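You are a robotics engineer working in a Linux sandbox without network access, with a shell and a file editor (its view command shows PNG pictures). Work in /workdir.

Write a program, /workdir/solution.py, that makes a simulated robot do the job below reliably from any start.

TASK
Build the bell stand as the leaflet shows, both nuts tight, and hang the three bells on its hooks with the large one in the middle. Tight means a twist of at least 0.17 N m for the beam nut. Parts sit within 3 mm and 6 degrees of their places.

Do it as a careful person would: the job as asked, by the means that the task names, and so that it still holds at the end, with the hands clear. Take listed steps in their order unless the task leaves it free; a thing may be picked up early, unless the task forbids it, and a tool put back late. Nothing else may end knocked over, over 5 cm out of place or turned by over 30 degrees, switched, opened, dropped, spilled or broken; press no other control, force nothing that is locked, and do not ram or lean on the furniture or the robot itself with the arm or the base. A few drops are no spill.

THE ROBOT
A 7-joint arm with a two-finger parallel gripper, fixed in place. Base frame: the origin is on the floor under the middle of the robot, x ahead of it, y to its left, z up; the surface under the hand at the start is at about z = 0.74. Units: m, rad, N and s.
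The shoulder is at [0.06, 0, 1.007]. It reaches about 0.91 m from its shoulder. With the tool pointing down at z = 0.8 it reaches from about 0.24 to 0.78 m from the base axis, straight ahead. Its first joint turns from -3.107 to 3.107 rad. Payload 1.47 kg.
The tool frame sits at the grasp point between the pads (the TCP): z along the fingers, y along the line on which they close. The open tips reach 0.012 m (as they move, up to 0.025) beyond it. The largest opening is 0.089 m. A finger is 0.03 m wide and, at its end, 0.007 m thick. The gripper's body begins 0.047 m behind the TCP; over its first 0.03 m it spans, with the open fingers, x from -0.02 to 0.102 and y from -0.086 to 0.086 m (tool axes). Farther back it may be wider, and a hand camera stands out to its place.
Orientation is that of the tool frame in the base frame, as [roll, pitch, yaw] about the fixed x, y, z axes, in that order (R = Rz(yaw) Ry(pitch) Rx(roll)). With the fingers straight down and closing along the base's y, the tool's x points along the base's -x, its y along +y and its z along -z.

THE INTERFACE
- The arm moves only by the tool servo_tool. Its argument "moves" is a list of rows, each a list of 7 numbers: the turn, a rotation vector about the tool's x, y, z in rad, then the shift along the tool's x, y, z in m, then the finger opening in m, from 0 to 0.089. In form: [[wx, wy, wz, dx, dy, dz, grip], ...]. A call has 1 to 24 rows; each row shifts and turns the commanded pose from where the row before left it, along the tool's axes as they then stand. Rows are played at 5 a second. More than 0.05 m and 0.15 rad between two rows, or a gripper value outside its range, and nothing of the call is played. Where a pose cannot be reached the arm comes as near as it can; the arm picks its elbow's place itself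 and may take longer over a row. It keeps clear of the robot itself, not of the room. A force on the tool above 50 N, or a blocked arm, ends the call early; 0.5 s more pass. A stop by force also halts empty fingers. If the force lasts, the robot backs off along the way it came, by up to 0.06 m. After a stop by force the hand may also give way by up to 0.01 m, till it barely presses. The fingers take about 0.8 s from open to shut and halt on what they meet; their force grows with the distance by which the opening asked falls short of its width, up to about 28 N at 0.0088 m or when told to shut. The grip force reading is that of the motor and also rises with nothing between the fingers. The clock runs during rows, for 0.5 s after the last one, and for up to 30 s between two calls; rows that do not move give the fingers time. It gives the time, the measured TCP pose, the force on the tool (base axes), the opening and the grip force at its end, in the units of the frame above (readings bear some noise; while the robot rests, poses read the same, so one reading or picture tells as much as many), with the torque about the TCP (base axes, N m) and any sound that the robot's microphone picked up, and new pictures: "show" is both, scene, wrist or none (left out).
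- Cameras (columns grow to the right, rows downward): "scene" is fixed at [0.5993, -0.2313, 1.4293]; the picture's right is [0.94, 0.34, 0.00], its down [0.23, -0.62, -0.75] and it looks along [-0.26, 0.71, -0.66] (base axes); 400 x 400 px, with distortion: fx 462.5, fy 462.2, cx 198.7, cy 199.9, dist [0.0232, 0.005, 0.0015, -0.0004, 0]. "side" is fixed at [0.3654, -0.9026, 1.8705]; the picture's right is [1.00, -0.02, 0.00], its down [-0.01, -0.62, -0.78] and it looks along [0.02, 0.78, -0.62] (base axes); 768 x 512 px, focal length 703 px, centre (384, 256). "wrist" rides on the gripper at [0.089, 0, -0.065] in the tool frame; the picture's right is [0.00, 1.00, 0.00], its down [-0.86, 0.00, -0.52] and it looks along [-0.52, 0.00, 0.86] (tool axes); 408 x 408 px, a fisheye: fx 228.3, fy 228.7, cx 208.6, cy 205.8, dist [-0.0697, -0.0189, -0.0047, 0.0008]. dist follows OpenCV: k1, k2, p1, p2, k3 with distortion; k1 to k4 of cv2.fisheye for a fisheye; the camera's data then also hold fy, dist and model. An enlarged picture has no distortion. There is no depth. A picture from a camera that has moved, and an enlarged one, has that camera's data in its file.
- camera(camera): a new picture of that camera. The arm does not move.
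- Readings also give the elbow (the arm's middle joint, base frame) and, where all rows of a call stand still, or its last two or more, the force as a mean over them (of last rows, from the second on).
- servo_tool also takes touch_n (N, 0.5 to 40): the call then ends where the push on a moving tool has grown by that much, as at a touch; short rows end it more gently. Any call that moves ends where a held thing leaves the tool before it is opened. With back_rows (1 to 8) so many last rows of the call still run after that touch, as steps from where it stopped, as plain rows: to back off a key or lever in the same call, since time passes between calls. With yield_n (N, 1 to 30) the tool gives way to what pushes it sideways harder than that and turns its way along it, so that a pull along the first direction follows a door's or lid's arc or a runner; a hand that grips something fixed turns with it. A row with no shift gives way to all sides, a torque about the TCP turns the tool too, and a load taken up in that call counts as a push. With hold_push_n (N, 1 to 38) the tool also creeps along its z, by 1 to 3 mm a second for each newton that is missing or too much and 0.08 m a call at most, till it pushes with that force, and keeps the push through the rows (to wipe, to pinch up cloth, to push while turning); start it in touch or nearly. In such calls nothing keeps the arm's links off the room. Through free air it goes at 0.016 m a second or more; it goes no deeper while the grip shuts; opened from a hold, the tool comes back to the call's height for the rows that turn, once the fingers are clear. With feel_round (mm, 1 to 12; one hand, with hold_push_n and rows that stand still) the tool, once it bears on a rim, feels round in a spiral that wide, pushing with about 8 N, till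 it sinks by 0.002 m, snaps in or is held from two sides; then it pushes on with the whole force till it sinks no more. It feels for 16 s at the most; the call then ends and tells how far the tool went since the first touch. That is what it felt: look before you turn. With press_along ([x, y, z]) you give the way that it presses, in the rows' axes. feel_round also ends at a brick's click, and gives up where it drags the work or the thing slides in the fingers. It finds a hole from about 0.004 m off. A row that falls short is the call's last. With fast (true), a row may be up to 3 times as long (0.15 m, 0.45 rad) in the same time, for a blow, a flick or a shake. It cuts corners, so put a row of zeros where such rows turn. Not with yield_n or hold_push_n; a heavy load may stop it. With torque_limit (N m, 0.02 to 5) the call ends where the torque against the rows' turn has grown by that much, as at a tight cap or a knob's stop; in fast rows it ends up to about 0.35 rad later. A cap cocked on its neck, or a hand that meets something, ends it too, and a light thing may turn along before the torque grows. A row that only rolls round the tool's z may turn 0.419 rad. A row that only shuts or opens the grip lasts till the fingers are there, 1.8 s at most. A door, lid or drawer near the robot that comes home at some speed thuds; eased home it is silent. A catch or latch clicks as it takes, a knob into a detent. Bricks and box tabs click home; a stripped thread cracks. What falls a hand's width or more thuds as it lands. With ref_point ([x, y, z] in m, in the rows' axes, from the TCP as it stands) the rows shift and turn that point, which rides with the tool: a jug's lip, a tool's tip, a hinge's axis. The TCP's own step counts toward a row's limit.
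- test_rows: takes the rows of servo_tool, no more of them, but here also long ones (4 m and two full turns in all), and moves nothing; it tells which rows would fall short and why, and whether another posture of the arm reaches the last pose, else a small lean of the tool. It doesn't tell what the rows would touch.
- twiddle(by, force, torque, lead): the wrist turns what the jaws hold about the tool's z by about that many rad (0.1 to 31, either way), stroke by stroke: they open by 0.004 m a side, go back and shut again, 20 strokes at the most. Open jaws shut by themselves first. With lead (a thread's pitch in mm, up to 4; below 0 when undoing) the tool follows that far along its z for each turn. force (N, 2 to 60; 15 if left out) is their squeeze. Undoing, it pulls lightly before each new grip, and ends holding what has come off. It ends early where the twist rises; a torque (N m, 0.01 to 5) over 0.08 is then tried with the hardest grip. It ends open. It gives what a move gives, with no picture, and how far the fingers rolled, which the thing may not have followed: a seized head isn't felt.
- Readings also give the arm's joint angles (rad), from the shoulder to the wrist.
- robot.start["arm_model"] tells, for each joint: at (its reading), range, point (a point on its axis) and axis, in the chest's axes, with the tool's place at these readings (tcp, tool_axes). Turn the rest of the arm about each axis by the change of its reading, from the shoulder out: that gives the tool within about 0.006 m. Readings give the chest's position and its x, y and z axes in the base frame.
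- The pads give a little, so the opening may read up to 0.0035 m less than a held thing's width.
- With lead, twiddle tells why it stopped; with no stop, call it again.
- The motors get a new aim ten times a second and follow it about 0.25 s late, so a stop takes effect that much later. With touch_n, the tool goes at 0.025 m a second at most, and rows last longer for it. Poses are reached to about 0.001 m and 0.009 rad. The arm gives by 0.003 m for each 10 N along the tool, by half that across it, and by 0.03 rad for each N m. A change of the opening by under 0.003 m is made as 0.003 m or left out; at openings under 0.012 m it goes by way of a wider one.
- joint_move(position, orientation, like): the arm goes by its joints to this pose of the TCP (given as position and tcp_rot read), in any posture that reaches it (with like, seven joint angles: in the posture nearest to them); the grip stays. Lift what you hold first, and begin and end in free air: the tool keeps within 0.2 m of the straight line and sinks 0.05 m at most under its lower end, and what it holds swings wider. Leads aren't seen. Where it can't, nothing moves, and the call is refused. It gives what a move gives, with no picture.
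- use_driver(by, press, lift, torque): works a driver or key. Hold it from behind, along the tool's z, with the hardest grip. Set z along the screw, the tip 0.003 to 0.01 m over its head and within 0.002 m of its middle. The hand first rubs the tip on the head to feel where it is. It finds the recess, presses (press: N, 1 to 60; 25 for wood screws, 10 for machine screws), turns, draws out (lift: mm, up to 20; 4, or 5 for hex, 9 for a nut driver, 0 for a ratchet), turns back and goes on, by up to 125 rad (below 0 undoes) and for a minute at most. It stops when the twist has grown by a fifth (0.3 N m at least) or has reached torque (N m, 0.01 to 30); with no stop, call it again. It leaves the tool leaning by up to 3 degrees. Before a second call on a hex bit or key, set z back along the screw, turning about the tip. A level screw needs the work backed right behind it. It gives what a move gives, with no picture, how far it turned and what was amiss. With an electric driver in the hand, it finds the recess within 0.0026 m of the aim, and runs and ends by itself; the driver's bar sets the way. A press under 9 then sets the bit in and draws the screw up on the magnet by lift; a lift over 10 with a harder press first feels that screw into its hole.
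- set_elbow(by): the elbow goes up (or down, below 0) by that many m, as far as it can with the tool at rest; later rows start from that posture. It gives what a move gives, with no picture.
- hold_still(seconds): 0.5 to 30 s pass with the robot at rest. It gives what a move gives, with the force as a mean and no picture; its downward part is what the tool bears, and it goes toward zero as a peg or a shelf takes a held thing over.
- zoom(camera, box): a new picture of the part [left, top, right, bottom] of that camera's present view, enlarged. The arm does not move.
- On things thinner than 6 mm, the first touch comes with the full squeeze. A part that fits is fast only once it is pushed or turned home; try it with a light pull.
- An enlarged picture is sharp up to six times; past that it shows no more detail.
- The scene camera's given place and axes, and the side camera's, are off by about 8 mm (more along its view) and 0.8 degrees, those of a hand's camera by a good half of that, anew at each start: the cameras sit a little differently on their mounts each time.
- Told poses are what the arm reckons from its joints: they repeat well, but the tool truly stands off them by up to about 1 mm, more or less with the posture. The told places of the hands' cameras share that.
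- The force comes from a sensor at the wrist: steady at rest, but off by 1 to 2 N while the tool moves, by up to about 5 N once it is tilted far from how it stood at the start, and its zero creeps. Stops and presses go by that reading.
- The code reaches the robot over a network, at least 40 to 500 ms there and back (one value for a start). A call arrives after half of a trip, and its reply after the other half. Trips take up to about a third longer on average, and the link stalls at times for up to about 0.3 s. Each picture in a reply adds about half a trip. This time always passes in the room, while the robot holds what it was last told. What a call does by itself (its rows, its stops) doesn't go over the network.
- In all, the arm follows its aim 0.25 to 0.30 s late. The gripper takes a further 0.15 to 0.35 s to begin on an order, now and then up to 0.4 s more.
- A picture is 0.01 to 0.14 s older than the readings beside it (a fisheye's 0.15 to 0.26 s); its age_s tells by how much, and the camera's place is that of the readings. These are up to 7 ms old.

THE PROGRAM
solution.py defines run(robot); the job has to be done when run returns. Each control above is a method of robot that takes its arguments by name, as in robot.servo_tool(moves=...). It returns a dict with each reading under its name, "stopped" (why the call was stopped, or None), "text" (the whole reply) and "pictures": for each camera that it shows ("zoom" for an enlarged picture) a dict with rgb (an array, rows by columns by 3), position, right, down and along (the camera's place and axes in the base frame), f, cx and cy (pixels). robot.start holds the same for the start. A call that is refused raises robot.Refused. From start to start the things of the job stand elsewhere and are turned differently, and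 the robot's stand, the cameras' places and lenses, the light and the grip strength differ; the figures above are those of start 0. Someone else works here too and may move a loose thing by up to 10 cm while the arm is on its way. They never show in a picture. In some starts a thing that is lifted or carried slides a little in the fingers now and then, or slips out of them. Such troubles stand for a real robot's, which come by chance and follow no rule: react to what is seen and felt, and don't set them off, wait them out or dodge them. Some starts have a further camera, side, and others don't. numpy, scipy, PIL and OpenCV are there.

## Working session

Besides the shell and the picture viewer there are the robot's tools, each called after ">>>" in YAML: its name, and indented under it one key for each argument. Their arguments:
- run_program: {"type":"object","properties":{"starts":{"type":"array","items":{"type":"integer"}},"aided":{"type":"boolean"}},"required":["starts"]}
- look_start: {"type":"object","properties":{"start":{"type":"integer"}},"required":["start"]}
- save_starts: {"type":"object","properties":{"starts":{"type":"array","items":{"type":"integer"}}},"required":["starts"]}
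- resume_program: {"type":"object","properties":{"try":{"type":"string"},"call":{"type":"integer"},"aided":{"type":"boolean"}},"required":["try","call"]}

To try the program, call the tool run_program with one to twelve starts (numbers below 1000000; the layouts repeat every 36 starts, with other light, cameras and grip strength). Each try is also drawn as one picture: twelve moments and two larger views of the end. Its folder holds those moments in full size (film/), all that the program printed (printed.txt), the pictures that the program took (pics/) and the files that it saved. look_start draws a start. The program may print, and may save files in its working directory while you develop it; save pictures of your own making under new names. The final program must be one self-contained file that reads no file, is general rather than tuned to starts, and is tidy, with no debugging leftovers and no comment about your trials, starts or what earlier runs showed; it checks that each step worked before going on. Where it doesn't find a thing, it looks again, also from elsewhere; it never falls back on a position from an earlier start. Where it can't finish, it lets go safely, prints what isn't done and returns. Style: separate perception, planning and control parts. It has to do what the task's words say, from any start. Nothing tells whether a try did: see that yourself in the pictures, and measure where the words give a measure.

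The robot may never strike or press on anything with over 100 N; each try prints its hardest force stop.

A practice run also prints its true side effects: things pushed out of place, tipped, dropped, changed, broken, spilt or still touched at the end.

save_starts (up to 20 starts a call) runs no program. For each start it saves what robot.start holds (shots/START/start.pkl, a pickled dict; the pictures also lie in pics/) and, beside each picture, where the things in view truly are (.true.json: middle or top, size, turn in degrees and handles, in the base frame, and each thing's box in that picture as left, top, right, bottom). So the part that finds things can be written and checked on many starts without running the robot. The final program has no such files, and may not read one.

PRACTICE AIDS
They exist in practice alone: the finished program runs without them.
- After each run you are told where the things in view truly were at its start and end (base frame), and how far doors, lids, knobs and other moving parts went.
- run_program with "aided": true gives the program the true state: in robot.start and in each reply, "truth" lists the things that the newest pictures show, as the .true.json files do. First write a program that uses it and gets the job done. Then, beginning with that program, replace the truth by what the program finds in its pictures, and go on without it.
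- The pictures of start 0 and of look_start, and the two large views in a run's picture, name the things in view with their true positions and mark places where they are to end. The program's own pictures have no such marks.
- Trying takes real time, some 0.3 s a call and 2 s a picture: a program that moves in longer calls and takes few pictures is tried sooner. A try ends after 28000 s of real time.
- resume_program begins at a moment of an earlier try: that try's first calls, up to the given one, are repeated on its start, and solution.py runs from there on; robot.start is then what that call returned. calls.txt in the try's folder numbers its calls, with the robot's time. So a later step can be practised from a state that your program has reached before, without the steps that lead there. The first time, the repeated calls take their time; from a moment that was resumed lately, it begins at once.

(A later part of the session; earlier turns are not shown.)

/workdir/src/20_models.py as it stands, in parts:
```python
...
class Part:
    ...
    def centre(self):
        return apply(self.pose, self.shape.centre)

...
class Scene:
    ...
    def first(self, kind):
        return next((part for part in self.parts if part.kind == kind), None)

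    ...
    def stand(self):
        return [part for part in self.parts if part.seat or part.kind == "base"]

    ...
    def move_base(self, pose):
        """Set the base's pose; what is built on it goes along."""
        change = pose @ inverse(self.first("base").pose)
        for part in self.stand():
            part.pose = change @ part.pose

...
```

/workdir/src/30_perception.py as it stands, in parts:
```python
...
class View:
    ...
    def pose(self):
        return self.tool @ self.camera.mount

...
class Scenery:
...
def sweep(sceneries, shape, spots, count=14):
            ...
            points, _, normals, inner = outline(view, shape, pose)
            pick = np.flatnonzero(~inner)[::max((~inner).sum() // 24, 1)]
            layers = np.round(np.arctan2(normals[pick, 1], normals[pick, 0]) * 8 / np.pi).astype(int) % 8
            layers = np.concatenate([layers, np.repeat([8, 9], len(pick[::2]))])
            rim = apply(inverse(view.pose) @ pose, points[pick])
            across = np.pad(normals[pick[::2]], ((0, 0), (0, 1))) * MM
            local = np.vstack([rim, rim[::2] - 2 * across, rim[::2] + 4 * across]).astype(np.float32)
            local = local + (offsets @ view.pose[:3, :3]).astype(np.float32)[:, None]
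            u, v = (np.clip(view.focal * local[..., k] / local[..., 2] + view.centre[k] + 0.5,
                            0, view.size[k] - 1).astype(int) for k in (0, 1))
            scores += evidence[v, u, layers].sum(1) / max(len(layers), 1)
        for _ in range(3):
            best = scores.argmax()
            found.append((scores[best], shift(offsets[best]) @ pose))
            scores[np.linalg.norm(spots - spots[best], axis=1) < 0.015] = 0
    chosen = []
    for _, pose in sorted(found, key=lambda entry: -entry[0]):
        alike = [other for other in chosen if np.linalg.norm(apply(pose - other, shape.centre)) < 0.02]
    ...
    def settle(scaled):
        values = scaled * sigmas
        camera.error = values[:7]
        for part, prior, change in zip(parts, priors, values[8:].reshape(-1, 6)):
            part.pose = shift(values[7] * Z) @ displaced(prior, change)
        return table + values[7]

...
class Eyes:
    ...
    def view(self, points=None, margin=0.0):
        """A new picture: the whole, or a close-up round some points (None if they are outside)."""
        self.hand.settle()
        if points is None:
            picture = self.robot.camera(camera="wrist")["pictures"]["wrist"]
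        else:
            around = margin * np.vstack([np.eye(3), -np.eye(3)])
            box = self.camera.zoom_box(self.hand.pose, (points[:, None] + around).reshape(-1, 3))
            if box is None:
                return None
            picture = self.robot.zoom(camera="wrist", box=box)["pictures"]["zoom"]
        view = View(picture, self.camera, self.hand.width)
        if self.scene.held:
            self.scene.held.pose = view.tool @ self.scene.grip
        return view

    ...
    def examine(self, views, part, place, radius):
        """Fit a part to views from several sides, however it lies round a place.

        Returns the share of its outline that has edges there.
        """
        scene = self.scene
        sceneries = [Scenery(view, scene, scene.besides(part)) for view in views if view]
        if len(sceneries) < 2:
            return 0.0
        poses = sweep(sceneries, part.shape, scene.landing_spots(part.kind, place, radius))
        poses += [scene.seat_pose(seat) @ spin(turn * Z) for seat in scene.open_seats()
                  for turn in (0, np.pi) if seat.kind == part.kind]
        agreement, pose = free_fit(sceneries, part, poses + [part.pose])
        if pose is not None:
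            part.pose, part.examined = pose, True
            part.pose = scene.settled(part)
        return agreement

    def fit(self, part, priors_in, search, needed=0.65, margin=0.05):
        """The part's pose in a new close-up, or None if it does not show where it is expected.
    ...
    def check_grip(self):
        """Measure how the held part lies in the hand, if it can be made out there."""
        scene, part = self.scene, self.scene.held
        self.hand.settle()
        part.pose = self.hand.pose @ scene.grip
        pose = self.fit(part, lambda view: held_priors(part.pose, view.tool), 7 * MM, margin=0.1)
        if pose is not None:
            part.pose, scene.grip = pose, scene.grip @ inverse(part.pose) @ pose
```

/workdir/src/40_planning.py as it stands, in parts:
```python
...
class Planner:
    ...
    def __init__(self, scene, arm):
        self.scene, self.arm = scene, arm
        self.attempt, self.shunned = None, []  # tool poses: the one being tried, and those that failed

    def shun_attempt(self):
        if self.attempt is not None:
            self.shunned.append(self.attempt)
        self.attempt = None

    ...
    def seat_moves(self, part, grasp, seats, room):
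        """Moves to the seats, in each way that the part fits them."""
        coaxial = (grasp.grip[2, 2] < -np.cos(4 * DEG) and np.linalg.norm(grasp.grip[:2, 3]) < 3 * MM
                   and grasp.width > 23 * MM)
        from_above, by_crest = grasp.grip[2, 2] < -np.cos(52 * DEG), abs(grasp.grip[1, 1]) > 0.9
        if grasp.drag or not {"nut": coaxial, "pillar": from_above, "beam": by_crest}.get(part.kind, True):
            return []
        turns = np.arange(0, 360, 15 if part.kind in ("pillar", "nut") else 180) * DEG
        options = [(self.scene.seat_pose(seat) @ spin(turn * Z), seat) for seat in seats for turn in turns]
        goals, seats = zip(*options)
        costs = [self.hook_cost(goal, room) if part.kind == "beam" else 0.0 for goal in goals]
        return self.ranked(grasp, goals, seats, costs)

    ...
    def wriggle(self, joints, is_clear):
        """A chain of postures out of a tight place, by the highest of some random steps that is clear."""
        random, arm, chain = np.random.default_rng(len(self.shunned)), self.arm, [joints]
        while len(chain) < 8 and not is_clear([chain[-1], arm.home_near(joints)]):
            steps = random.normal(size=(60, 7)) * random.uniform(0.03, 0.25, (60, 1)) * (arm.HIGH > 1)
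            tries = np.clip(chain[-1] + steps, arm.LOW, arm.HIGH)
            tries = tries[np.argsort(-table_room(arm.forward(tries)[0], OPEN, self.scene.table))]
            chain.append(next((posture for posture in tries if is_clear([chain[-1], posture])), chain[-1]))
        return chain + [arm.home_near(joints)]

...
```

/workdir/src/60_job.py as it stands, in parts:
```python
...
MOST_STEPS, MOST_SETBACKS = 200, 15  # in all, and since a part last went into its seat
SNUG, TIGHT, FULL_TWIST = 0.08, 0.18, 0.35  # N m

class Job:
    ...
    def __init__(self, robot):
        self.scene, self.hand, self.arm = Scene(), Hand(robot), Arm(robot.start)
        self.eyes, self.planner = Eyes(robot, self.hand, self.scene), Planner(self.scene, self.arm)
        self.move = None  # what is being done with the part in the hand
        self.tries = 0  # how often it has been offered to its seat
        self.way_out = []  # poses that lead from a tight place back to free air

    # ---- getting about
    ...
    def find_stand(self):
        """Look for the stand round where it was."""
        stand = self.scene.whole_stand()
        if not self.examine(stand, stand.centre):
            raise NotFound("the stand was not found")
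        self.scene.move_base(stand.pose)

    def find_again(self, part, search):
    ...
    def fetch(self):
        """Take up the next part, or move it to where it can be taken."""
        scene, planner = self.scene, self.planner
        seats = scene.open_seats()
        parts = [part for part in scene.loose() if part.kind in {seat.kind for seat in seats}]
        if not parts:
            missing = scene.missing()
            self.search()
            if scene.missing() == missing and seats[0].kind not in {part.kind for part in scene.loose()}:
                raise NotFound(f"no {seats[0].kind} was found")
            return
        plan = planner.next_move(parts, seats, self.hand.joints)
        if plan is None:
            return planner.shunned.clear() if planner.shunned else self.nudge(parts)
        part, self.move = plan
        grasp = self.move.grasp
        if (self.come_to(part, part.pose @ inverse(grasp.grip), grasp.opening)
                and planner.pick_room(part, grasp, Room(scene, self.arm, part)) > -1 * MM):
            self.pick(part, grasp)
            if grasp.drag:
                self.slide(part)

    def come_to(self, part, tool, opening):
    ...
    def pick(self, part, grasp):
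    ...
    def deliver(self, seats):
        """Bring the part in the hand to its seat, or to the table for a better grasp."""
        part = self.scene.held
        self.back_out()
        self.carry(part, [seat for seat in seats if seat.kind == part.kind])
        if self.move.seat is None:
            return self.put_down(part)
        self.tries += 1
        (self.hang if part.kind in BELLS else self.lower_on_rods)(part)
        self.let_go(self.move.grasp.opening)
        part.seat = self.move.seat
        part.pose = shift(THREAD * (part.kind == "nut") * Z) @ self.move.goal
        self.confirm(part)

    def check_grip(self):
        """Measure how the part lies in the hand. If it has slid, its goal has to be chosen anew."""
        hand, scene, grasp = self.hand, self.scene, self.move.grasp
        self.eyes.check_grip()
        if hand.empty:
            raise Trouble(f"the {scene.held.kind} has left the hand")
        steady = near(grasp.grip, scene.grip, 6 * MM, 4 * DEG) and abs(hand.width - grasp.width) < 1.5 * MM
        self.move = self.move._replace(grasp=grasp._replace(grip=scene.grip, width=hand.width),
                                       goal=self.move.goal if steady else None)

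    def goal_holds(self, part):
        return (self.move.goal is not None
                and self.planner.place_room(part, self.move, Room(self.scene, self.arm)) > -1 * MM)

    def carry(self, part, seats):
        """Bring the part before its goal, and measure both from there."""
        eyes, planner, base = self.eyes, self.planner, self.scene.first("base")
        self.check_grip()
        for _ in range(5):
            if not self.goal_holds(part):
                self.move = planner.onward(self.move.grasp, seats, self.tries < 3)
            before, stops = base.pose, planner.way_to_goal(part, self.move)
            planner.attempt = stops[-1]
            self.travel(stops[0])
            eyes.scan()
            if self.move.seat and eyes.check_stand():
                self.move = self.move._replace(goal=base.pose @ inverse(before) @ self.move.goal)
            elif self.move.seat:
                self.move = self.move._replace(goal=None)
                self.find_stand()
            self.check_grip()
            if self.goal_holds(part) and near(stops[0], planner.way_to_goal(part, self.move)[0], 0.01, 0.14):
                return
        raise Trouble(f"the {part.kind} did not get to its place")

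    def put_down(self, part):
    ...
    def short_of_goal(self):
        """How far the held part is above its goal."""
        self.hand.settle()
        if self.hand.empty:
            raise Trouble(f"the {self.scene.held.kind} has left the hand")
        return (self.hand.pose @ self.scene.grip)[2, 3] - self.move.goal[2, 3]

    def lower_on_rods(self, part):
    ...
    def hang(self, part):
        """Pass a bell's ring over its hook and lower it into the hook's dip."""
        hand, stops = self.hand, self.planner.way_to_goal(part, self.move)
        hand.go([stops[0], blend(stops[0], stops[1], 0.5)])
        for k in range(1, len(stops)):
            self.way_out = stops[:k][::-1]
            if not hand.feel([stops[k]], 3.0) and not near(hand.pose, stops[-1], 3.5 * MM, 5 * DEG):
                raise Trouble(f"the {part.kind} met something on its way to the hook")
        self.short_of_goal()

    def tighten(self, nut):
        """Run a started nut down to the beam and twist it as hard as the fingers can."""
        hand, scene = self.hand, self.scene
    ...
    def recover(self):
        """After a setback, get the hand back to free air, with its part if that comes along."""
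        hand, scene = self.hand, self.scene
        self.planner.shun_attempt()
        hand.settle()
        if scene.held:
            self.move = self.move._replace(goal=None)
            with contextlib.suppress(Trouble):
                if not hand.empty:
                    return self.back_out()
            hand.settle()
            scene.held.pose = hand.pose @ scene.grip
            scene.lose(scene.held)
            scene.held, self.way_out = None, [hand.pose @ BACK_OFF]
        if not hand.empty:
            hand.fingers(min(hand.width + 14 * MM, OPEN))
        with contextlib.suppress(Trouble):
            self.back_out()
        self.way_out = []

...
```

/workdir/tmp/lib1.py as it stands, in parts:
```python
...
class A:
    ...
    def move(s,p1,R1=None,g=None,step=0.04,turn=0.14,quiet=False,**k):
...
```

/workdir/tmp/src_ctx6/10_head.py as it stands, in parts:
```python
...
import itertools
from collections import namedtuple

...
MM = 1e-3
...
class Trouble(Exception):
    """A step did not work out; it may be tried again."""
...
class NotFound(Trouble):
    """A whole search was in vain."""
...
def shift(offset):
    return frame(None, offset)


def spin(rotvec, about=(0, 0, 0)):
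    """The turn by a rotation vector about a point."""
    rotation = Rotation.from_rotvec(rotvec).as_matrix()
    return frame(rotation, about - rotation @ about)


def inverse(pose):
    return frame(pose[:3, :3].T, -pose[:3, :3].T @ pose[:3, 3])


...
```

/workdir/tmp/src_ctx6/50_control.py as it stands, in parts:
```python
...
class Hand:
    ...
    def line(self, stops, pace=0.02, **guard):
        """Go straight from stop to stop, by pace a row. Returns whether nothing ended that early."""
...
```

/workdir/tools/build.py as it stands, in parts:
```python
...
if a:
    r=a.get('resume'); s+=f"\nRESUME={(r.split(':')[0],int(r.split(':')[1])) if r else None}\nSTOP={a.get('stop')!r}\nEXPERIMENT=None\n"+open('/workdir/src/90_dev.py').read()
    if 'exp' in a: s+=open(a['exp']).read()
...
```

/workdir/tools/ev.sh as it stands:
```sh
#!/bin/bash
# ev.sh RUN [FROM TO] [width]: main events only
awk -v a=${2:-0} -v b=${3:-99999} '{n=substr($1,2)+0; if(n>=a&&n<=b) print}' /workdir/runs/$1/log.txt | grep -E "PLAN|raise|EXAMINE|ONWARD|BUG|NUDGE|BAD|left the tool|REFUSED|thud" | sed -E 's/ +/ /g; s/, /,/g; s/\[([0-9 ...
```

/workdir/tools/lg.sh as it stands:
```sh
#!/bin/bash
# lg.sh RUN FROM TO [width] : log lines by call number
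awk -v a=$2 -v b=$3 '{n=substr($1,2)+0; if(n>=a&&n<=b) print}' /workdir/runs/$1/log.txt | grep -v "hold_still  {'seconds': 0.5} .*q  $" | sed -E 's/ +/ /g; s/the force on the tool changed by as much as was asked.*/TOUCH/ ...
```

```bash
cd /workdir && ls runs/023_start18 runs/023_start18/film; tail -5 runs/023_start18/printed.txt | cut -c1-300; tools/lg.sh 023_start18 1105 1112 200
```

```text
runs/023_start18:
calls.txt
dbg
film
film.png
log.txt
pics
printed.txt
solution.py

runs/023_start18/film:
00_0s.png
01_48s.png
02_134s.png
03_216s.png
04_367s.png
05_569s.png
06_875s.png
07_1084s.png
08_1340s.png
09_1652s.png
10_2256s.png
11_2582s.png
[1280] no small bell was found.
[1323] ex small bell 0.52 [-13, -4, 45] 15
[1355] ex small bell 0.37 [14, -23, 23] 108
[1355] no small bell was found.
Not done: the second small bell.
[1106 2052s] fit small bell held [ 0.95 324.8 ] moved [ 0.4 -0.2 0.3] [-0.4 0.2 -0. ] [0.1919,0.5875,0.7902] yaw 96.8 tilt 0.3 ERR [-0.1,-0.5,0.2] true yaw -83.0 tilt 0
[1106 2052s] LOW [1,1,1,1,1,1,1,1,1,1,1,1,1,1,1,1,1,1,1,1,1,1,1,1,1,1,3,3,4,5,6,7,9] 0.4s
[1107 2059s] servo_tool 24 [0.2441,0.3481,0.8106] F [1.5,0.9,-2.1] T [-0.11,0.22,0.02] w 0.0256 28.1 q [1.5,-0.03,-0.42,2.64,-0.12,0.38,0.24] 
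[1108 2063s] servo_tool 11 [0.342,0.3561,0.8883] F [1.3,0.8,-1.1] T [-0.1,0.18,0.02] w 0.0 22.2 q [1.51,-0.06,-0.6,2.39,-0.08,0.63,0.2] stopped in row 11: the held thing left the tool; the commanded p
[1108 2063s] raise the arm stopped: stopped in row 11: the held thing left the tool; the commanded pose is now the measured one
[1109 2064s] hold_still {'seconds': 0.5} [0.342,0.3562,0.8883] F [1.24,0.7,-1.07] T [-0.08,0.16,0.01] w 0.0 22.7 q [1.51,-0.06,-0.6,2.39,-0.08,0.63,0.2] heard: thud
[1110 2068s] servo_tool 14 {'touch_n': 12.0} [0.334,0.3474,0.9572] F [1.5,0.9,-1.2] T [-0.12,0.22,0.02] w 0.0 22.2 q [1.47,-0.23,-0.54,2.32,-0.18,0.85,0.28] 
[1110 2068s] STEP ['second small bell']
[1111 2070s] joint_move [0.3483,0.3614,0.9819] F [1.2,0.7,-1.5] T [-0.11,0.16,0.01] w 0.0 22.8 q [0.9,-0.09,0.02,2.12,-0.03,1.03,0.41] 
[1112 2072s] servo_tool 3 [0.3483,0.3613,0.9821] F [1.17,0.66,-1.46] T [-0.09,0.16,0.01] w 0.0887 0.0 q 
```

View /workdir/runs/023_start18/film/11_2582s.png

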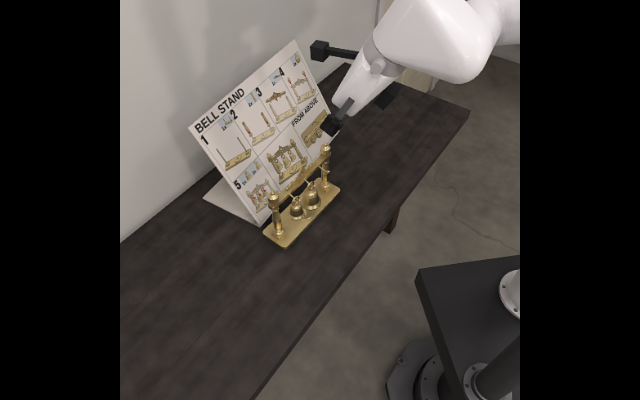

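```bash
cd /workdir && tools/lg.sh 023_start9 178 189 330 | sed -E 's/q \[[^]]*\]//; s/.press_along.*\} / /' | cut -c1-260; echo; for r in runs/02[1-3]*; do grep -h " short " $r/log.txt | awk '{printf "%s ",$4}'; echo; done | cut -c1-220
```

```text
[178 314s] fit pillar held [ 0.91 147. ] moved [-0.4 0.1 -0.6] [-0. -0.4 -0. ] [0.359,0.0014,0.9592] yaw 68.8 tilt 0.4 ERR [-3.0,-15.6,-3.8] true yaw -161.0 tilt 19
[179 318s] servo_tool 5 [0.3547,-0.019,0.9912] F [0.7,-0.4,-2.5] T [0.02,0.09,0.1] w 0.0185 28.1  
[180 320s] hold_still {'seconds': 0.5} [0.3547,-0.019,0.9914] F [0.88,-0.42,-2.43] T [-0.01,0.11,0.1] w 0.0185 27.5  
[180 320s] short 125.8
[181 324s] servo_tool 24 {'touch_n': 5.0} [0.3553,-0.0176,0.9066] F [2.2,2.7,-1.1] T [0.13,0.04,0.08] w 0.0185 27.9  stopped in row 19: TOUCH
[182 325s] hold_still {'seconds': 0.5} [0.3553,-0.0177,0.9067] F [2.06,3.37,-1.81] T [0.12,0.08,0.11] w 0.0185 28.1  
[182 325s] short 41.3
[182 325s] short 41.3
[183 333s] servo_tool 3 {'hold_push_n': 8.0,'feel_round': 2.5, [0.3585,-0.0079,0.8671] F [1.49,2.14,1.12] T [0.06,0.09,0.1] w 0.0185 27.9  the tool went since the first touch: [0.0029,0.0101,-0.0373] | stopped i
[184 334s] hold_still {'seconds': 0.5} [0.3587,-0.008,0.8669] F [0.9,-0.58,-1.81] T [0.04,0.06,0.09] w 0.0185 28.0  
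[184 334s] short 1.3
[185 335s] servo_tool 2 {'touch_n': 5.0} [0.3587,-0.0076,0.867] F [0.8,-0.6,-2.5] T [0.06,0.08,0.09] w 0.0185 27.7  stopped in row 2: TOUCH
[186 336s] hold_still {'seconds': 0.5} [0.3585,-0.0082,0.8668] F [1.29,0.4,-1.9] T [0.07,0.05,0.08] w 0.0185 27.8  
[186 336s] short 1.2
[187 338s] servo_tool 3 [0.3585,-0.0082,0.8668] F [0.86,-0.27,-0.47] T [0.12,0.07,0.09] w 0.0327 0.0  
[188 342s] servo_tool 15 {'touch_n': 12.0} [0.3508,-0.0511,0.9224] F [0.8,-0.3,-0.3] T [0.07,0.08,0.1] w 0.0327 0.0  

126.2 0.6 125.6 -0.6 22.5 0.3 12.1 5.7 11.8 6.0 -0.3 -0.2 0.6 
126.3 0.0 126.1 0.2 22.0 1.4 11.8 6.9 12.5 6.4 -0.1 0.6 -0.0 
126.0 13.7 13.7 -1.2 -1.4 126.0 -0.2 22.0 0.2 12.1 5.9 12.3 5.9 -0.0 0.2 
126.0 0.2 126.1 0.0 21.6 0.3 12.8 12.7 12.7 12.2 5.7 
125.6 29.7 29.7 0.7 0.6 126.5 36.2 36.2 0.8 0.5 
125.9 -0.3 126.6 -0.1 22.3 17.2 17.2 -0.4 -0.4 12.0 5.9 11.5 6.6 0.2 -0.1 0.2 
126.2 0.4 126.5 0.8 21.8 1.2 12.4 7.2 13.2 7.0 0.2 0.4 0.3 
126.1 -0.7 125.9 6.3 6.3 -0.6 -0.6 21.9 -0.3 13.1 6.0 12.9 5.1 -0.1 0.3 0.1 
126.6 0.2 125.8 -0.7 21.5 0.1 12.3 5.6 
126.4 0.2 126.8 0.5 21.7 1.4 12.3 6.4 11.3 6.1 0.6 1.3 0.6 
126.1 13.0 13.0 0.3 0.2 125.9 0.6 21.4 0.6 17.8 17.7 17.7 17.7 17.9 17.9 12.3 6.2 
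125.7 0.0 126.2 0.6 21.6 1.4 11.7 6.5 12.9 6.5 -0.4 -0.4 -0.2 
126.0 -0.3 126.0 0.0 
126.0 0.2 125.5 0.8 22.0 1.2 12.3 5.5 12.2 6.0 0.5 0.4 
126.9 -0.1 126.3 -0.8 22.1 0.2 12.2 5.4 -0.4 0.1 0.7 
125.8 0.2 125.8 41.3 41.3 1.3 1.2 22.5 -2.8 
```

```bash
cd /workdir && cp -r src tmp/src_ctx7 && python3 - <<'E'
import re
def sub(f,a,b,n=1):
    s=open(f).read(); assert s.count(a)>=1,(f,a); assert n!=1 or s.count(a)==1,(f,a,s.count(a)); open(f,'w').write(s.replace(a,b))
J='src/60_job.py'; P='src/40_planning.py'; E='src/30_perception.py'
sub(J,'''            raise NotFound("the stand was not found")
        self.scene.move_base(stand.pose)''','''            raise NotFound("the stand was not found")
        reversed_ends = stand.pose[:3, 0] @ self.scene.first("base").pose[:3, 0] < 0
        self.scene.move_base(stand.pose @ spin(np.pi * reversed_ends * Z))''')
sub(P,'''        if grasp.drag or not {"nut": coaxial, "pillar": from_above, "beam": by_crest}.get(part.kind, True):
            return []''','''        suits = {"nut": coaxial, "pillar": from_above, "beam": by_crest}.get(part.kind, True)
        if grasp.drag or not suits or not seats:
            return []''')
sub(E,'''        """Measure how the held part lies in the hand, if it can be made out there."""''','''        """Measure how the held part lies in the hand. Returns whether it could be made out."""''')
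sub(E,'''            part.pose, scene.grip = pose, scene.grip @ inverse(part.pose) @ pose
''','''            part.pose, scene.grip = pose, scene.grip @ inverse(part.pose) @ pose
        return pose is not None
''')
sub(E,'''        if pose is not None:
            part.pose = pose
        return pose is not None

    def check_stand''','''        if pose is not None:
            part.pose = pose
            part.pose = shift(max(self.scene.table - part.bottom, 0) * Z) @ pose
        return pose is not None

    def check_stand''')
sub(E,'''            u, v = (np.clip(view.focal * local[..., k] / local[..., 2] + view.centre[k] + 0.5,
                            0, view.size[k] - 1).astype(int) for k in (0, 1))''','''            scale = view.focal / np.maximum(local[..., 2], 5 * MM)
            u, v = (np.clip(scale * local[..., k] + view.centre[k] + 0.5, 0, view.size[k] - 1).astype(int)
                    for k in (0, 1))''')
sub(J,'''        """Measure how the part lies in the hand. If it has slid, its goal has to be chosen anew."""
        hand, scene, grasp = self.hand, self.scene, self.move.grasp
        self.eyes.check_grip()
        if hand.empty:
            raise Trouble(f"the {scene.held.kind} has left the hand")
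''','''        """Measure how the part lies in the hand. If it has slid, its goal has to be chosen anew.

        One that cannot be made out has probably sagged, and goes to the table to be taken afresh.
        """
        hand, scene, grasp = self.hand, self.scene, self.move.grasp
        made_out = self.eyes.check_grip()
        if hand.empty:
            raise Trouble(f"the {scene.held.kind} has left the hand")
        if not made_out and self.move.seat and self.doubts < MOST_DOUBTS:
            self.tries, self.doubts = MOST_TRIES, self.doubts + 1
            scene.held.pose = shift(-0.01 * Z) @ scene.held.pose
            scene.grip = inverse(hand.pose) @ scene.held.pose
''')
sub(J,'''        self.tries = 0  # how often it has been offered to its seat
''','''        self.tries = 0  # how often it has been offered to its seat
        self.doubts = 0  # how often a part could not be made out in the hand, since the last was seated
''')
sub(J,'''SNUG, TIGHT''','''MOST_TRIES, MOST_DOUBTS = 2, 3
SNUG, TIGHT''')
sub(J,'self.tries < 3)','self.tries < MOST_TRIES)')
sub(J,'''        part.seat = self.move.seat
''','''        part.seat, self.doubts = self.move.seat, 0
''')
sub(J,'''        if self.move.seat is None:
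            return self.put_down(part)
''','''        if self.move.seat is None:
            return self.put_down(part)
''')
sub(J,'''        return (self.hand.pose @ self.scene.grip)[2, 3] - self.move.goal[2, 3]
''','''        miss = (self.hand.pose @ self.scene.grip - self.move.goal)[:3, 3]
        if np.hypot(*miss[:2]) > 8 * MM or miss[2] < -3 * MM:
            raise Trouble(f"the {self.scene.held.kind} has gone past its seat")
        return miss[2]
''')
sub(J,'''                raise Trouble(f"the {part.kind} met something on its way to the hook")
        self.short_of_goal()
''','''                raise Trouble(f"the {part.kind} met something on its way to the hook")
        if not hand.reading["stopped"]:
            hand.line([shift(-5 * MM * Z) @ hand.aim], 1 * MM, touch_n=3.0)
        self.short_of_goal()
''')
sub(J,'''            self.pick(part, grasp)
            if grasp.drag:''','''            self.pick(part, grasp)
            if self.move.seat is None:  # so that no detour is made again and again
                planner.shun_attempt()
            if grasp.drag:''')
E
grep -n "examined" src/*.py | grep -v 90_dev | head -20
```

```text
src/20_models.py:156:        self.examined = False  # whether its pose comes from several sides at once
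src/30_perception.py:669:                if brassy < 0.75 and not (part.examined and brassy > 0.4):
src/30_perception.py:717:            part.pose, part.examined = pose, True
src/60_job.py:169:            if not plain and not part.examined:
src/60_job.py:208:        part.examined = False
```

```bash
cd /workdir && cat > tools/ed.py <<'E'
def sub(f,a,b,n=1):
    s=open(f).read(); assert s.count(a)>=1,(f,a); assert n!=1 or s.count(a)==1,(f,a,s.count(a)); open(f,'w').write(s.replace(a,b))
H='src/10_head.py'; M='src/20_models.py'; J='src/60_job.py'; P='src/40_planning.py'; E='src/30_perception.py'; C='src/50_control.py'; D='src/90_dev.py'
E
python3 - <<'E'
exec(open('tools/ed.py').read())
sub(H,'from collections import namedtuple','from collections import deque, namedtuple')
sub(P,'''        self.attempt, self.shunned = None, []  # tool poses: the one being tried, and those that failed
''','''        self.attempt = None  # the tool pose that is being tried
        self.shunned = deque(maxlen=8)  # the latest of those that led nowhere
        self.random = np.random.default_rng(0)
''')
sub(P,'random, arm, chain = np.random.default_rng(len(self.shunned)), self.arm, [joints]','random, arm, chain = self.random, self.arm, [joints]')
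sub(J,'''        self.planner.shun_attempt()
        hand.settle()
        if scene.held:''','''        hand.settle()
        if not (scene.held and hand.empty):
            self.planner.shun_attempt()
        if scene.held:''')
E
python3 tools/build.py dev
```

```text
2677 lines
```

>>> run_program:
  starts: [3,11,19,20,21,22,23,24,25]
  aided: true

```text
start 3: the program ran to its end; ended at 1342 s after 528 calls; force stops 0; side effects: none; picture: runs/024_start3/film.png
truly, at the start (base frame, m): bell stand base middle [0.239, 0.325, 0.813], turned 164.0 degrees; hook beam middle [0.217, 0.635, 0.762], turned -140.0 degrees; brass pillar middle [0.281, 0.459, 0.792], turned 28.0 degrees; brass pillar middle [0.092, 0.497, 0.792], turned -43.0 degrees; small bell middle [0.389, 0.157, 0.77], turned 142.0 degrees; large bell middle [0.406, 0.366, 0.775], turned -82.0 degrees; small bell middle [0.622, 0.145, 0.77], turned -93.0 degrees; beam nut middle [-0.004, 0.548, 0.752], turned -10.0 degrees; beam nut middle [0.047, 0.644, 0.752], turned -177.0 degrees
truly, at the end (base frame, m): bell stand base middle [0.239, 0.324, 0.813], turned 164.0 degrees; hook beam middle [0.244, 0.34, 0.89], turned 164.0 degrees; brass pillar middle [0.33, 0.298, 0.816], turned 117.0 degrees; brass pillar middle [0.148, 0.351, 0.816], turned -44.0 degrees; small bell middle [0.194, 0.366, 0.847], turned -16.0 degrees; large bell middle [0.247, 0.35, 0.842], turned -16.0 degrees; small bell middle [0.3, 0.334, 0.847], turned -14.0 degrees; beam nut middle [0.148, 0.351, 0.894], turned 177.0 degrees; beam nut middle [0.33, 0.298, 0.894], turned 112.0 degrees; bell stand leaflet middle [0.483, 0.498, 0.873], turned -45.0 degrees
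truly, parts that move: light switch rocker turns from -7 (shut) to 7 (open) degrees: 7 at the start, 7 to 7 on the way, 7 at the end
[164] the nut has left the hand.
[194] ex nut 0.88 [208, -220, 17] 0
[346] stopped in row 4: the held thing left the to
[377] ex small bell 0.95 [-388, 65, 30] 0
[461] stopped in row 10: the held thing left the t
[492] ex large bell 0.94 [-169, -34, 35] 0
The stand is built and the bells hang.

start 11: the program ran to its end; ended at 1162 s after 466 calls; force stops 0; side effects: none; picture: runs/024_start11/film.png
truly, at the start (base frame, m): bell stand base middle [0.367, 0.467, 0.813], turned -133.0 degrees; hook beam middle [0.209, 0.79, 0.762], turned -34.0 degrees; brass pillar middle [0.138, 0.694, 0.792], turned -172.0 degrees; brass pillar middle [0.334, 0.598, 0.792], turned 140.0 degrees; small bell middle [0.505, 0.24, 0.77], turned -151.0 degrees; large bell middle [0.575, 0.322, 0.775], turned 95.0 degrees; small bell middle [0.419, 0.348, 0.77], turned 33.0 degrees; beam nut middle [0.257, 0.626, 0.752], turned 4.0 degrees; beam nut middle [0.326, 0.794, 0.752], turned -26.0 degrees
truly, at the end (base frame, m): bell stand base middle [0.367, 0.467, 0.813], turned -133.0 degrees; hook beam middle [0.355, 0.479, 0.89], turned -133.0 degrees; brass pillar middle [0.431, 0.537, 0.816], turned 100.0 degrees; brass pillar middle [0.302, 0.397, 0.816], turned 83.0 degrees; small bell middle [0.309, 0.446, 0.847], turned -133.0 degrees; large bell middle [0.347, 0.487, 0.842], turned 47.0 degrees; small bell middle [0.384, 0.526, 0.847], turned 47.0 degrees; beam nut middle [0.302, 0.397, 0.894], turned 140.0 degrees; beam nut middle [0.431, 0.537, 0.894], turned 108.0 degrees
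[157] joint_move was refused: it found no way there; nothing moved.
[158] joint_move was refused: it found no way there; nothing moved.
[368] the fingers missed the small bell.
[403] ex small bell 0.92 [-108, -169, 30] 0
The stand is built and the bells hang.

start 19: the program ran to its end; ended at 1755 s after 697 calls; force stops 0; side effects: none; picture: runs/024_start19/film.png
truly, at the start (base frame, m): bell stand base middle [0.524, 0.165, 0.813], turned 90.0 degrees; hook beam middle [0.604, 0.496, 0.762], turned -179.0 degrees; brass pillar middle [0.435, 0.592, 0.792], turned 75.0 degrees; brass pillar middle [0.358, 0.363, 0.792], turned 92.0 degrees; small bell middle [0.422, 0.266, 0.77], turned 96.0 degrees; large bell middle [0.418, 0.066, 0.775], turned -23.0 degrees; small bell middle [0.396, 0.18, 0.77], turned 166.0 degrees; beam nut middle [0.487, 0.351, 0.752], turned 78.0 degrees; beam nut middle [0.482, 0.414, 0.752], turned -92.0 degrees; bell stand leaflet middle [0.696, 0.12, 0.873], turned -89.0 degrees
truly, at the end (base frame, m): bell stand base middle [0.523, 0.165, 0.813], turned 90.0 degrees; hook beam middle [0.506, 0.165, 0.89], turned -90.0 degrees; brass pillar middle [0.523, 0.26, 0.816], turned 117.0 degrees; brass pillar middle [0.523, 0.07, 0.816], turned 76.0 degrees; small bell middle [0.494, 0.111, 0.847], turned 90.0 degrees; large bell middle [0.494, 0.166, 0.842], turned 90.0 degrees; small bell middle [0.494, 0.22, 0.847], turned 94.0 degrees; beam nut middle [0.523, 0.07, 0.894], turned 64.0 degrees; beam nut middle [0.523, 0.26, 0.894], turned 128.0 degrees; bell stand leaflet middle [0.696, 0.12, 0.873], turned -89.0 degrees
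[173] stopped in row 23: the held thing left the t
[205] ex nut 0.97 [107, 160, 10] 123
[236] the fingers missed the nut.
[318] stopped in row 13: the held thing left the t
[349] ex nut 0.96 [188, -16, 11] 122
[401] the nut has left the hand.
[431] ex nut 0.16 [69, 0, 148] 54
[515] stopped in row 12: the held thing left the t
[545] ex nut 0.99 [166, 7, 13] 90
The stand is built and the bells hang.

start 20: the program ran to its end; ended at 1253 s after 571 calls; force stops 0; side effects: none; picture: runs/024_start20/film.png
truly, at the start (base frame, m): bell stand base middle [0.441, 0.263, 0.813], turned -63.0 degrees; hook beam middle [0.478, 0.568, 0.762], turned 90.0 degrees; brass pillar middle [0.292, 0.376, 0.792], turned -131.0 degrees; brass pillar middle [0.666, 0.433, 0.792], turned -62.0 degrees; small bell middle [0.278, 0.191, 0.77], turned -76.0 degrees; large bell middle [0.325, -0.068, 0.775], turned 168.0 degrees; small bell middle [0.473, 0.072, 0.77], turned -48.0 degrees; beam nut middle [0.311, 0.26, 0.752], turned 70.0 degrees; beam nut middle [0.34, 0.489, 0.752], turned 67.0 degrees
truly, at the end (base frame, m): bell stand base middle [0.441, 0.263, 0.813], turned -63.0 degrees; hook beam middle [0.427, 0.256, 0.89], turned -63.0 degrees; brass pillar middle [0.484, 0.178, 0.816], turned -119.0 degrees; brass pillar middle [0.397, 0.347, 0.816], turned -65.0 degrees; small bell middle [0.443, 0.203, 0.847], turned -63.0 degrees; large bell middle [0.417, 0.251, 0.842], turned -62.0 degrees; small bell middle [0.392, 0.3, 0.847], turned -63.0 degrees; beam nut middle [0.397, 0.347, 0.894], turned -67.0 degrees; beam nut middle [0.484, 0.178, 0.894], turned 108.0 degrees; bell stand leaflet middle [0.646, 0.156, 0.873], turned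 -89.0 degrees
[235] ex small bell 0.95 [-88, 192, 30] 0
[289] stopped in row 20: the held thing left the t
[320] ex nut 0.98 [148, -96, 10] 122
[365] the nut has left the hand.
[395] ex nut 0.97 [170, -107, 13] 89
The stand is built and the bells hang.

start 21: the program ran to its end; ended at 1168 s after 407 calls; force stops 0; side effects: none; picture: runs/024_start21/film.png
truly, at the start (base frame, m): bell stand base middle [0.308, 0.491, 0.813], turned -29.0 degrees; hook beam middle [0.23, 0.796, 0.762], turned -85.0 degrees; brass pillar middle [0.059, 0.67, 0.792], turned -40.0 degrees; brass pillar middle [0.247, 0.395, 0.792], turned -109.0 degrees; small bell middle [0.547, 0.219, 0.77], turned 37.0 degrees; large bell middle [0.407, 0.29, 0.775], turned 103.0 degrees; small bell middle [0.454, 0.223, 0.77], turned 58.0 degrees; beam nut middle [0.189, 0.364, 0.752], turned 41.0 degrees; beam nut middle [0.161, 0.436, 0.752], turned 135.0 degrees; bell stand leaflet middle [0.498, 0.56, 0.873], turned -45.0 degrees
truly, at the end (base frame, m): bell stand base middle [0.308, 0.491, 0.813], turned -29.0 degrees; hook beam middle [0.3, 0.476, 0.89], turned -30.0 degrees; brass pillar middle [0.225, 0.537, 0.816], turned -144.0 degrees; brass pillar middle [0.392, 0.444, 0.816], turned -63.0 degrees; small bell middle [0.247, 0.493, 0.847], turned 150.0 degrees; large bell middle [0.295, 0.467, 0.842], turned 151.0 degrees; small bell middle [0.343, 0.44, 0.847], turned 150.0 degrees; beam nut middle [0.225, 0.537, 0.894], turned 88.0 degrees; beam nut middle [0.391, 0.444, 0.894], turned -42.0 degrees; bell stand leaflet middle [0.498, 0.56, 0.873], turned -45.0 degrees
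[241] the fingers missed the nut.
The stand is built and the bells hang.

start 22: the program ran to its end; ended at 1464 s after 621 calls; force stops 0; side effects: none; picture: runs/024_start22/film.png
truly, at the start (base frame, m): bell stand base middle [0.25, 0.458, 0.813], turned 44.0 degrees; hook beam middle [0.151, 0.751, 0.762], turned -86.0 degrees; brass pillar middle [0.089, 0.499, 0.792], turned 47.0 degrees; brass pillar middle [-0.027, 0.562, 0.792], turned 94.0 degrees; small bell middle [0.391, 0.366, 0.77], turned 50.0 degrees; large bell middle [0.401, 0.227, 0.775], turned 60.0 degrees; small bell middle [0.489, 0.31, 0.77], turned 115.0 degrees; beam nut middle [0.354, 0.276, 0.752], turned 154.0 degrees; beam nut middle [0.094, 0.611, 0.752], turned -9.0 degrees
truly, at the end (base frame, m): bell stand base middle [0.25, 0.458, 0.813], turned 44.0 degrees; hook beam middle [0.239, 0.471, 0.89], turned -136.0 degrees; brass pillar middle [0.182, 0.391, 0.816], turned 77.0 degrees; brass pillar middle [0.319, 0.524, 0.816], turned 112.0 degrees; small bell middle [0.191, 0.44, 0.847], turned 45.0 degrees; large bell middle [0.231, 0.479, 0.842], turned -136.0 degrees; small bell middle [0.27, 0.516, 0.847], turned 44.0 degrees; beam nut middle [0.183, 0.392, 0.894], turned 158.0 degrees; beam nut middle [0.318, 0.525, 0.894], turned 29.0 degrees
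[131] stopped in row 13: the held thing left the t
[164] ex pillar 0.85 [95, 117, 12] 92
[199] stopped in row 6: the held thing left the to
[231] ex pillar 0.9 [83, 37, 64] 0
[394] ex nut 0.96 [48, 279, 12] 89
[503] stopped in row 3: the held thing left the to
[534] ex small bell 0.9 [-43, 183, 12] 106
[569] the fingers missed the small bell.
[580] the fingers missed the small bell.
The stand is built and the bells hang.

start 23: the program ran to its end; ended at 1198 s after 480 calls; force stops 0; side effects: none; picture: runs/024_start23/film.png
truly, at the start (base frame, m): bell stand base middle [0.289, 0.267, 0.813], turned -70.0 degrees; hook beam middle [0.234, 0.682, 0.762], turned 116.0 degrees; brass pillar middle [0.23, 0.484, 0.792], turned 0.0 degrees; brass pillar middle [0.129, 0.52, 0.792], turned -153.0 degrees; small bell middle [0.544, 0.095, 0.77], turned 24.0 degrees; large bell middle [0.467, 0.143, 0.775], turned -102.0 degrees; small bell middle [0.301, 0.441, 0.77], turned -71.0 degrees; beam nut middle [-0.012, 0.484, 0.752], turned -96.0 degrees; beam nut middle [0.061, 0.548, 0.752], turned -179.0 degrees
truly, at the end (base frame, m): bell stand base middle [0.289, 0.267, 0.813], turned -70.0 degrees; hook beam middle [0.304, 0.272, 0.89], turned 109.0 degrees; brass pillar middle [0.257, 0.357, 0.816], turned 81.0 degrees; brass pillar middle [0.321, 0.177, 0.816], turned -13.0 degrees; small bell middle [0.332, 0.223, 0.847], turned 109.0 degrees; large bell middle [0.314, 0.275, 0.842], turned -71.0 degrees; small bell middle [0.296, 0.327, 0.847], turned 110.0 degrees; beam nut middle [0.321, 0.177, 0.894], turned -121.0 degrees; beam nut middle [0.257, 0.356, 0.894], turned 111.0 degrees; bell stand leaflet middle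 [0.519, 0.462, 0.873], turned -45.0 degrees
[151] ex beam 0.97 [409, -91, 22] 0
[202] joint_move was refused: it found no way there; nothing moved.
[203] joint_move was refused: it found no way there; nothing moved.
[204] joint_move was refused: it found no way there; nothing moved.
[205] joint_move was refused: it found no way there; nothing moved.
[253] the fingers missed the nut.
[291] ex nut 0.96 [372, 161, 10] 122
The stand is built and the bells hang.

start 24: the program ran to its end; ended at 1118 s after 401 calls; force stops 0; side effects: none; picture: runs/024_start24/film.png
truly, at the start (base frame, m): bell stand base middle [0.426, 0.302, 0.813], turned 92.0 degrees; hook beam middle [0.587, 0.597, 0.762], turned 162.0 degrees; brass pillar middle [0.522, 0.447, 0.792], turned 18.0 degrees; brass pillar middle [0.397, 0.561, 0.792], turned 78.0 degrees; small bell middle [0.43, -0.058, 0.77], turned 145.0 degrees; large bell middle [0.346, -0.168, 0.775], turned 173.0 degrees; small bell middle [0.448, 0.124, 0.77], turned -23.0 degrees; beam nut middle [0.316, 0.283, 0.752], turned -9.0 degrees; beam nut middle [0.308, 0.518, 0.752], turned -61.0 degrees; bell stand leaflet middle [0.637, 0.1, 0.873], turned -90.0 degrees
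truly, at the end (base frame, m): bell stand base middle [0.425, 0.302, 0.813], turned 92.0 degrees; hook beam middle [0.409, 0.303, 0.89], turned -88.0 degrees; brass pillar middle [0.428, 0.207, 0.816], turned 35.0 degrees; brass pillar middle [0.422, 0.397, 0.816], turned -10.0 degrees; small bell middle [0.399, 0.247, 0.847], turned 91.0 degrees; large bell middle [0.399, 0.302, 0.842], turned 92.0 degrees; small bell middle [0.397, 0.357, 0.847], turned -88.0 degrees; beam nut middle [0.422, 0.397, 0.894], turned 108.0 degrees; beam nut middle [0.429, 0.207, 0.894], turned -29.0 degrees
The stand is built and the bells hang.

start 25: the program ran to its end; ended at 808 s after 334 calls; force stops 0; side effects: none; picture: runs/024_start25/film.png
truly, at the start (base frame, m): bell stand base middle [0.514, 0.325, 0.813], turned 97.0 degrees; hook beam middle [0.689, 0.446, 0.762], turned 121.0 degrees; brass pillar middle [0.462, 0.526, 0.792], turned -157.0 degrees; brass pillar middle [0.423, 0.283, 0.792], turned 86.0 degrees; small bell middle [0.513, 0.084, 0.77], turned 29.0 degrees; large bell middle [0.604, -0.17, 0.775], turned 10.0 degrees; small bell middle [0.501, -0.103, 0.77], turned -149.0 degrees; beam nut middle [0.445, 0.137, 0.752], turned 43.0 degrees; beam nut middle [0.594, 0.147, 0.752], turned 139.0 degrees
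truly, at the end (base frame, m): bell stand base middle [0.514, 0.325, 0.813], turned 97.0 degrees; hook beam middle [0.497, 0.324, 0.89], turned -83.0 degrees; brass pillar middle [0.503, 0.419, 0.816], turned -31.0 degrees; brass pillar middle [0.525, 0.231, 0.816], turned -58.0 degrees; small bell middle [0.513, 0.084, 0.77], turned 29.0 degrees; large bell middle [0.604, -0.17, 0.775], turned 10.0 degrees; small bell middle [0.501, -0.103, 0.77], turned -149.0 degrees; beam nut middle [0.445, 0.137, 0.752], turned 43.0 degrees; beam nut middle [0.525, 0.231, 0.895], turned 81.0 degrees; bell stand leaflet middle [0.762, 0.097, 0.873], turned -91.0 degrees
[114] ex beam 0.98 [102, -185, 22] 0
[267] the first nut is not tight yet.
[276] the first nut is not tight yet.
[285] the first nut is not tight yet.
[294] the first nut is not tight yet.
[303] the first nut is not tight yet.
[312] the first nut is not tight yet.
[321] the first nut is not tight yet.
[332] the first nut is not tight yet.
Not done: tightening the first nut, the second nut, the large bell, the first small bell, the second small bell.
```

```bash
cd /workdir; tools/lg.sh 024_start25 238 277 330 | sed -E 's/q \[[^]]*\]//; s/.press_along.*\} / /' | grep -v -E "scan gone|hold_still" | cut -c1-290
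```

```text
[238 492s] fit nut held [ 0.94 246.6 ] moved [-0.9 0.5 1.9] [ 0.1 -0.1 0.1] [0.5692,0.0028,0.7746] yaw -118.5 tilt 0.2 ERR [1.2,-0.2,-1.4] true yaw 61.0 tilt 0
[238 492s] LOW [1,1,1,1,1,1,1,1,1,1,1,1,1,1,1,1,1,1,1,1,1,2,3,3,3,3,4,4,6,7,8,15,16,17,17,17] 0.3s
[239 499s] servo_tool 24 [0.5815,0.0814,0.7937] F [-0.5,-0.1,-0.7] T [0.0,-0.09,0.0] w 0.025 28.0  
[240 505s] servo_tool 18 [0.5248,0.2298,0.9362] F [-0.2,0.1,-0.7] T [-0.03,-0.05,0.0] w 0.025 28.6  
[243 506s] fit base [ 0.99 192.5 ] moved [1.4 0.5 0.3] [ 0. -0. 0.1] [0.5148,0.3257,0.8124] yaw 96.2 tilt 0.1 ERR [0.8,0.7,-0.6] true yaw 97.0 tilt 0
[244 506s] fit nut held [ 0.94 139.6 ] moved [-0.3 -0.2 0.3] [0.3 0.1 0.1] [0.5241,0.2308,0.9235] yaw 110.8 tilt 0.1 ERR [-0.9,0.8,-2.5] true yaw -70.0 tilt 0
[245 510s] servo_tool 5 [0.5255,0.2305,0.9192] F [-0.3,0.2,-0.5] T [-0.04,-0.08,0.01] w 0.025 27.7  
[246 512s] short 12.0
[247 513s] servo_tool 4 {'touch_n': 5.0} [0.5253,0.2301,0.9107] F [-0.4,-0.2,0.5] T [-0.01,-0.03,0.0] w 0.025 28.2  stopped in row 4: TOUCH
[248 515s] short 3.7
[249 517s] servo_tool 7 [0.5248,0.2302,0.9105] F [-1.0,0.1,0.2] T [-0.06,-0.13,0.02] w 0.025 27.4  
[250 519s] servo_tool 7 {'touch_n': 3.0} [0.5248,0.2302,0.9105] F [-2.1,-0.2,-0.8] T [-0.08,-0.13,0.01] w 0.025 28.0  stopped in row 5: TOUCH
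[251 521s] servo_tool 3 [0.5248,0.2302,0.9105] F [-0.91,0.11,-0.05] T [-0.04,-0.16,0.01] w 0.0386 0.1  
[252 525s] servo_tool 14 {'touch_n': 12.0} [0.5256,0.2299,0.9805] F [-0.4,0.3,0.1] T [-0.04,-0.08,0.01] w 0.0386 0.0  
[254 526s] fit nut [ 0.91 268. ] moved [ 0.3 0.4 -2.2] [ 0.1 -0.2 0. ] [0.5252,0.2316,0.8986] yaw 111.2 tilt 0.2 ERR [0.2,0.6,-1.4] true yaw -111.0 tilt 0
[254 526s] STEP ['second nut']
[255 529s] joint_move [0.526,0.2318,0.9794] F [-0.2,0.3,-0.1] T [-0.05,-0.05,0.02] w 0.0386 0.0  
[257 530s] fit nut [ 0.93 137.7 ] moved [-0.3 -0.3 0.1] [ 0.1 -0. 0. ] [0.5249,0.2313,0.8987] yaw 111.2 tilt 0.3 ERR [-0.1,0.3,-1.3] true yaw -111.0 tilt 0
[258 532s] joint_move [0.525,0.2314,0.9793] F [-0.6,0.3,0.1] T [-0.05,-0.11,0.0] w 0.0386 0.1  
[259 533s] servo_tool 2 [0.5252,0.2317,0.9544] F [-0.9,0.3,0.3] T [-0.06,-0.15,0.01] w 0.0386 0.1 q 
[260 536s] servo_tool 10 {'touch_n': 4.0} [0.5255,0.2317,0.9092] F [-0.5,0.2,0.1] T [-0.04,-0.09,0.02] w 0.0386 0.2 q 
[261 598s] twiddle {'by': 30.0,'torque': 0.08,'lead': 1.0} [0.5257,0.2308,0.9082] F [-0.25,0.1,0.26] T [-0.04,-0.05,0.01] w 0.0374 0.0 q fingers rolled: 16.406 | strokes: 6
[262 661s] twiddle {'by': 17.722562672982413,'torque': 0.08,'lead': 1.0} [0.5254,0.231,0.9058] F [-0.1,-0.13,0.0] T [0.02,-0.01,0.0] w 0.0374 0.1 q fingers rolled: 15.708 | strokes: 6
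[263 683s] twiddle {'by': 2.0145626729824126,'torque': 0.08,'lead': 1.0} [0.5256,0.2313,0.9058] F [0.2,-0.34,-0.03] T [0.02,0.0,0.0] w 0.0378 0.2 q fingers rolled: 2.007 | strokes: 2
[264 685s] servo_tool 3 [0.5256,0.2313,0.9058] F [0.19,-0.37,-0.03] T [0.07,0.0,0.01] w 0.0378 0.1 q 
[265 689s] servo_tool 14 {'touch_n': 12.0} [0.5264,0.2307,0.9767] F [-0.4,0.0,0.1] T [0.0,-0.07,-0.01] w 0.0378 0.1 q 
[267 690s] fit nut [ 0.87 221. ] [0.87,0.87,0.88,0.88,0.88] moved [ 0.1 0.3 -1.8] [ 0.1 -0.1 -0. ] [0.5249,0.2315,0.8936] yaw 111.2 tilt 0.4 ERR [-0.1,0.5,-1.4] true yaw 93.0 tilt 0
[267 690s] raise the first nut is not tight yet
[267 690s] STEP ['second nut']
[268 693s] joint_move [0.5255,0.2314,0.9741] F [-0.2,0.1,0.2] T [-0.01,-0.05,0.0] w 0.0378 0.0  
[270 695s] fit nut [ 0.88 199.3 ] [0.88,0.88,0.88,0.88,0.88] moved [-0. -0.3 -0.6] [-0. 0.1 0. ] [0.525,0.2313,0.893] yaw 111.2 tilt 0.4 ERR [-0.0,0.3,-2.0] true yaw 93.0 tilt 0
[271 697s] joint_move [0.5255,0.2314,0.9741] F [-0.1,0.1,0.1] T [-0.01,-0.04,0.0] w 0.0378 0.1  
[272 698s] servo_tool 2 [0.5253,0.2312,0.9493] F [-0.5,0.1,0.3] T [-0.02,-0.09,0.01] w 0.0378 0.0 q 
[273 701s] servo_tool 10 {'touch_n': 4.0} [0.5254,0.2311,0.904] F [0.2,-0.2,0.1] T [0.02,0.01,0.0] w 0.0378 0.0 q 
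[274 705s] servo_tool 14 {'touch_n': 12.0} [0.5254,0.2311,0.9742] F [0.2,-0.1,-0.1] T [0.01,0.01,0.0] w 0.0378 0.0 q 
[276 706s] fit nut [ 0.89 201.7 ] moved [ 0. -0.1 -0.4] [0. 0. 0.] [0.525,0.2312,0.8932] yaw 111.2 tilt 0.4 ERR [-0.0,0.2,-1.8] true yaw 93.0 tilt 0
[276 706s] raise the first nut is not tight yet
[276 706s] STEP ['second nut']
[277 708s] joint_move [0.5254,0.2311,0.974] F [0.3,-0.1,-0.1] T [0.01,0.02,0.0] w 0.0378 0.1  
```

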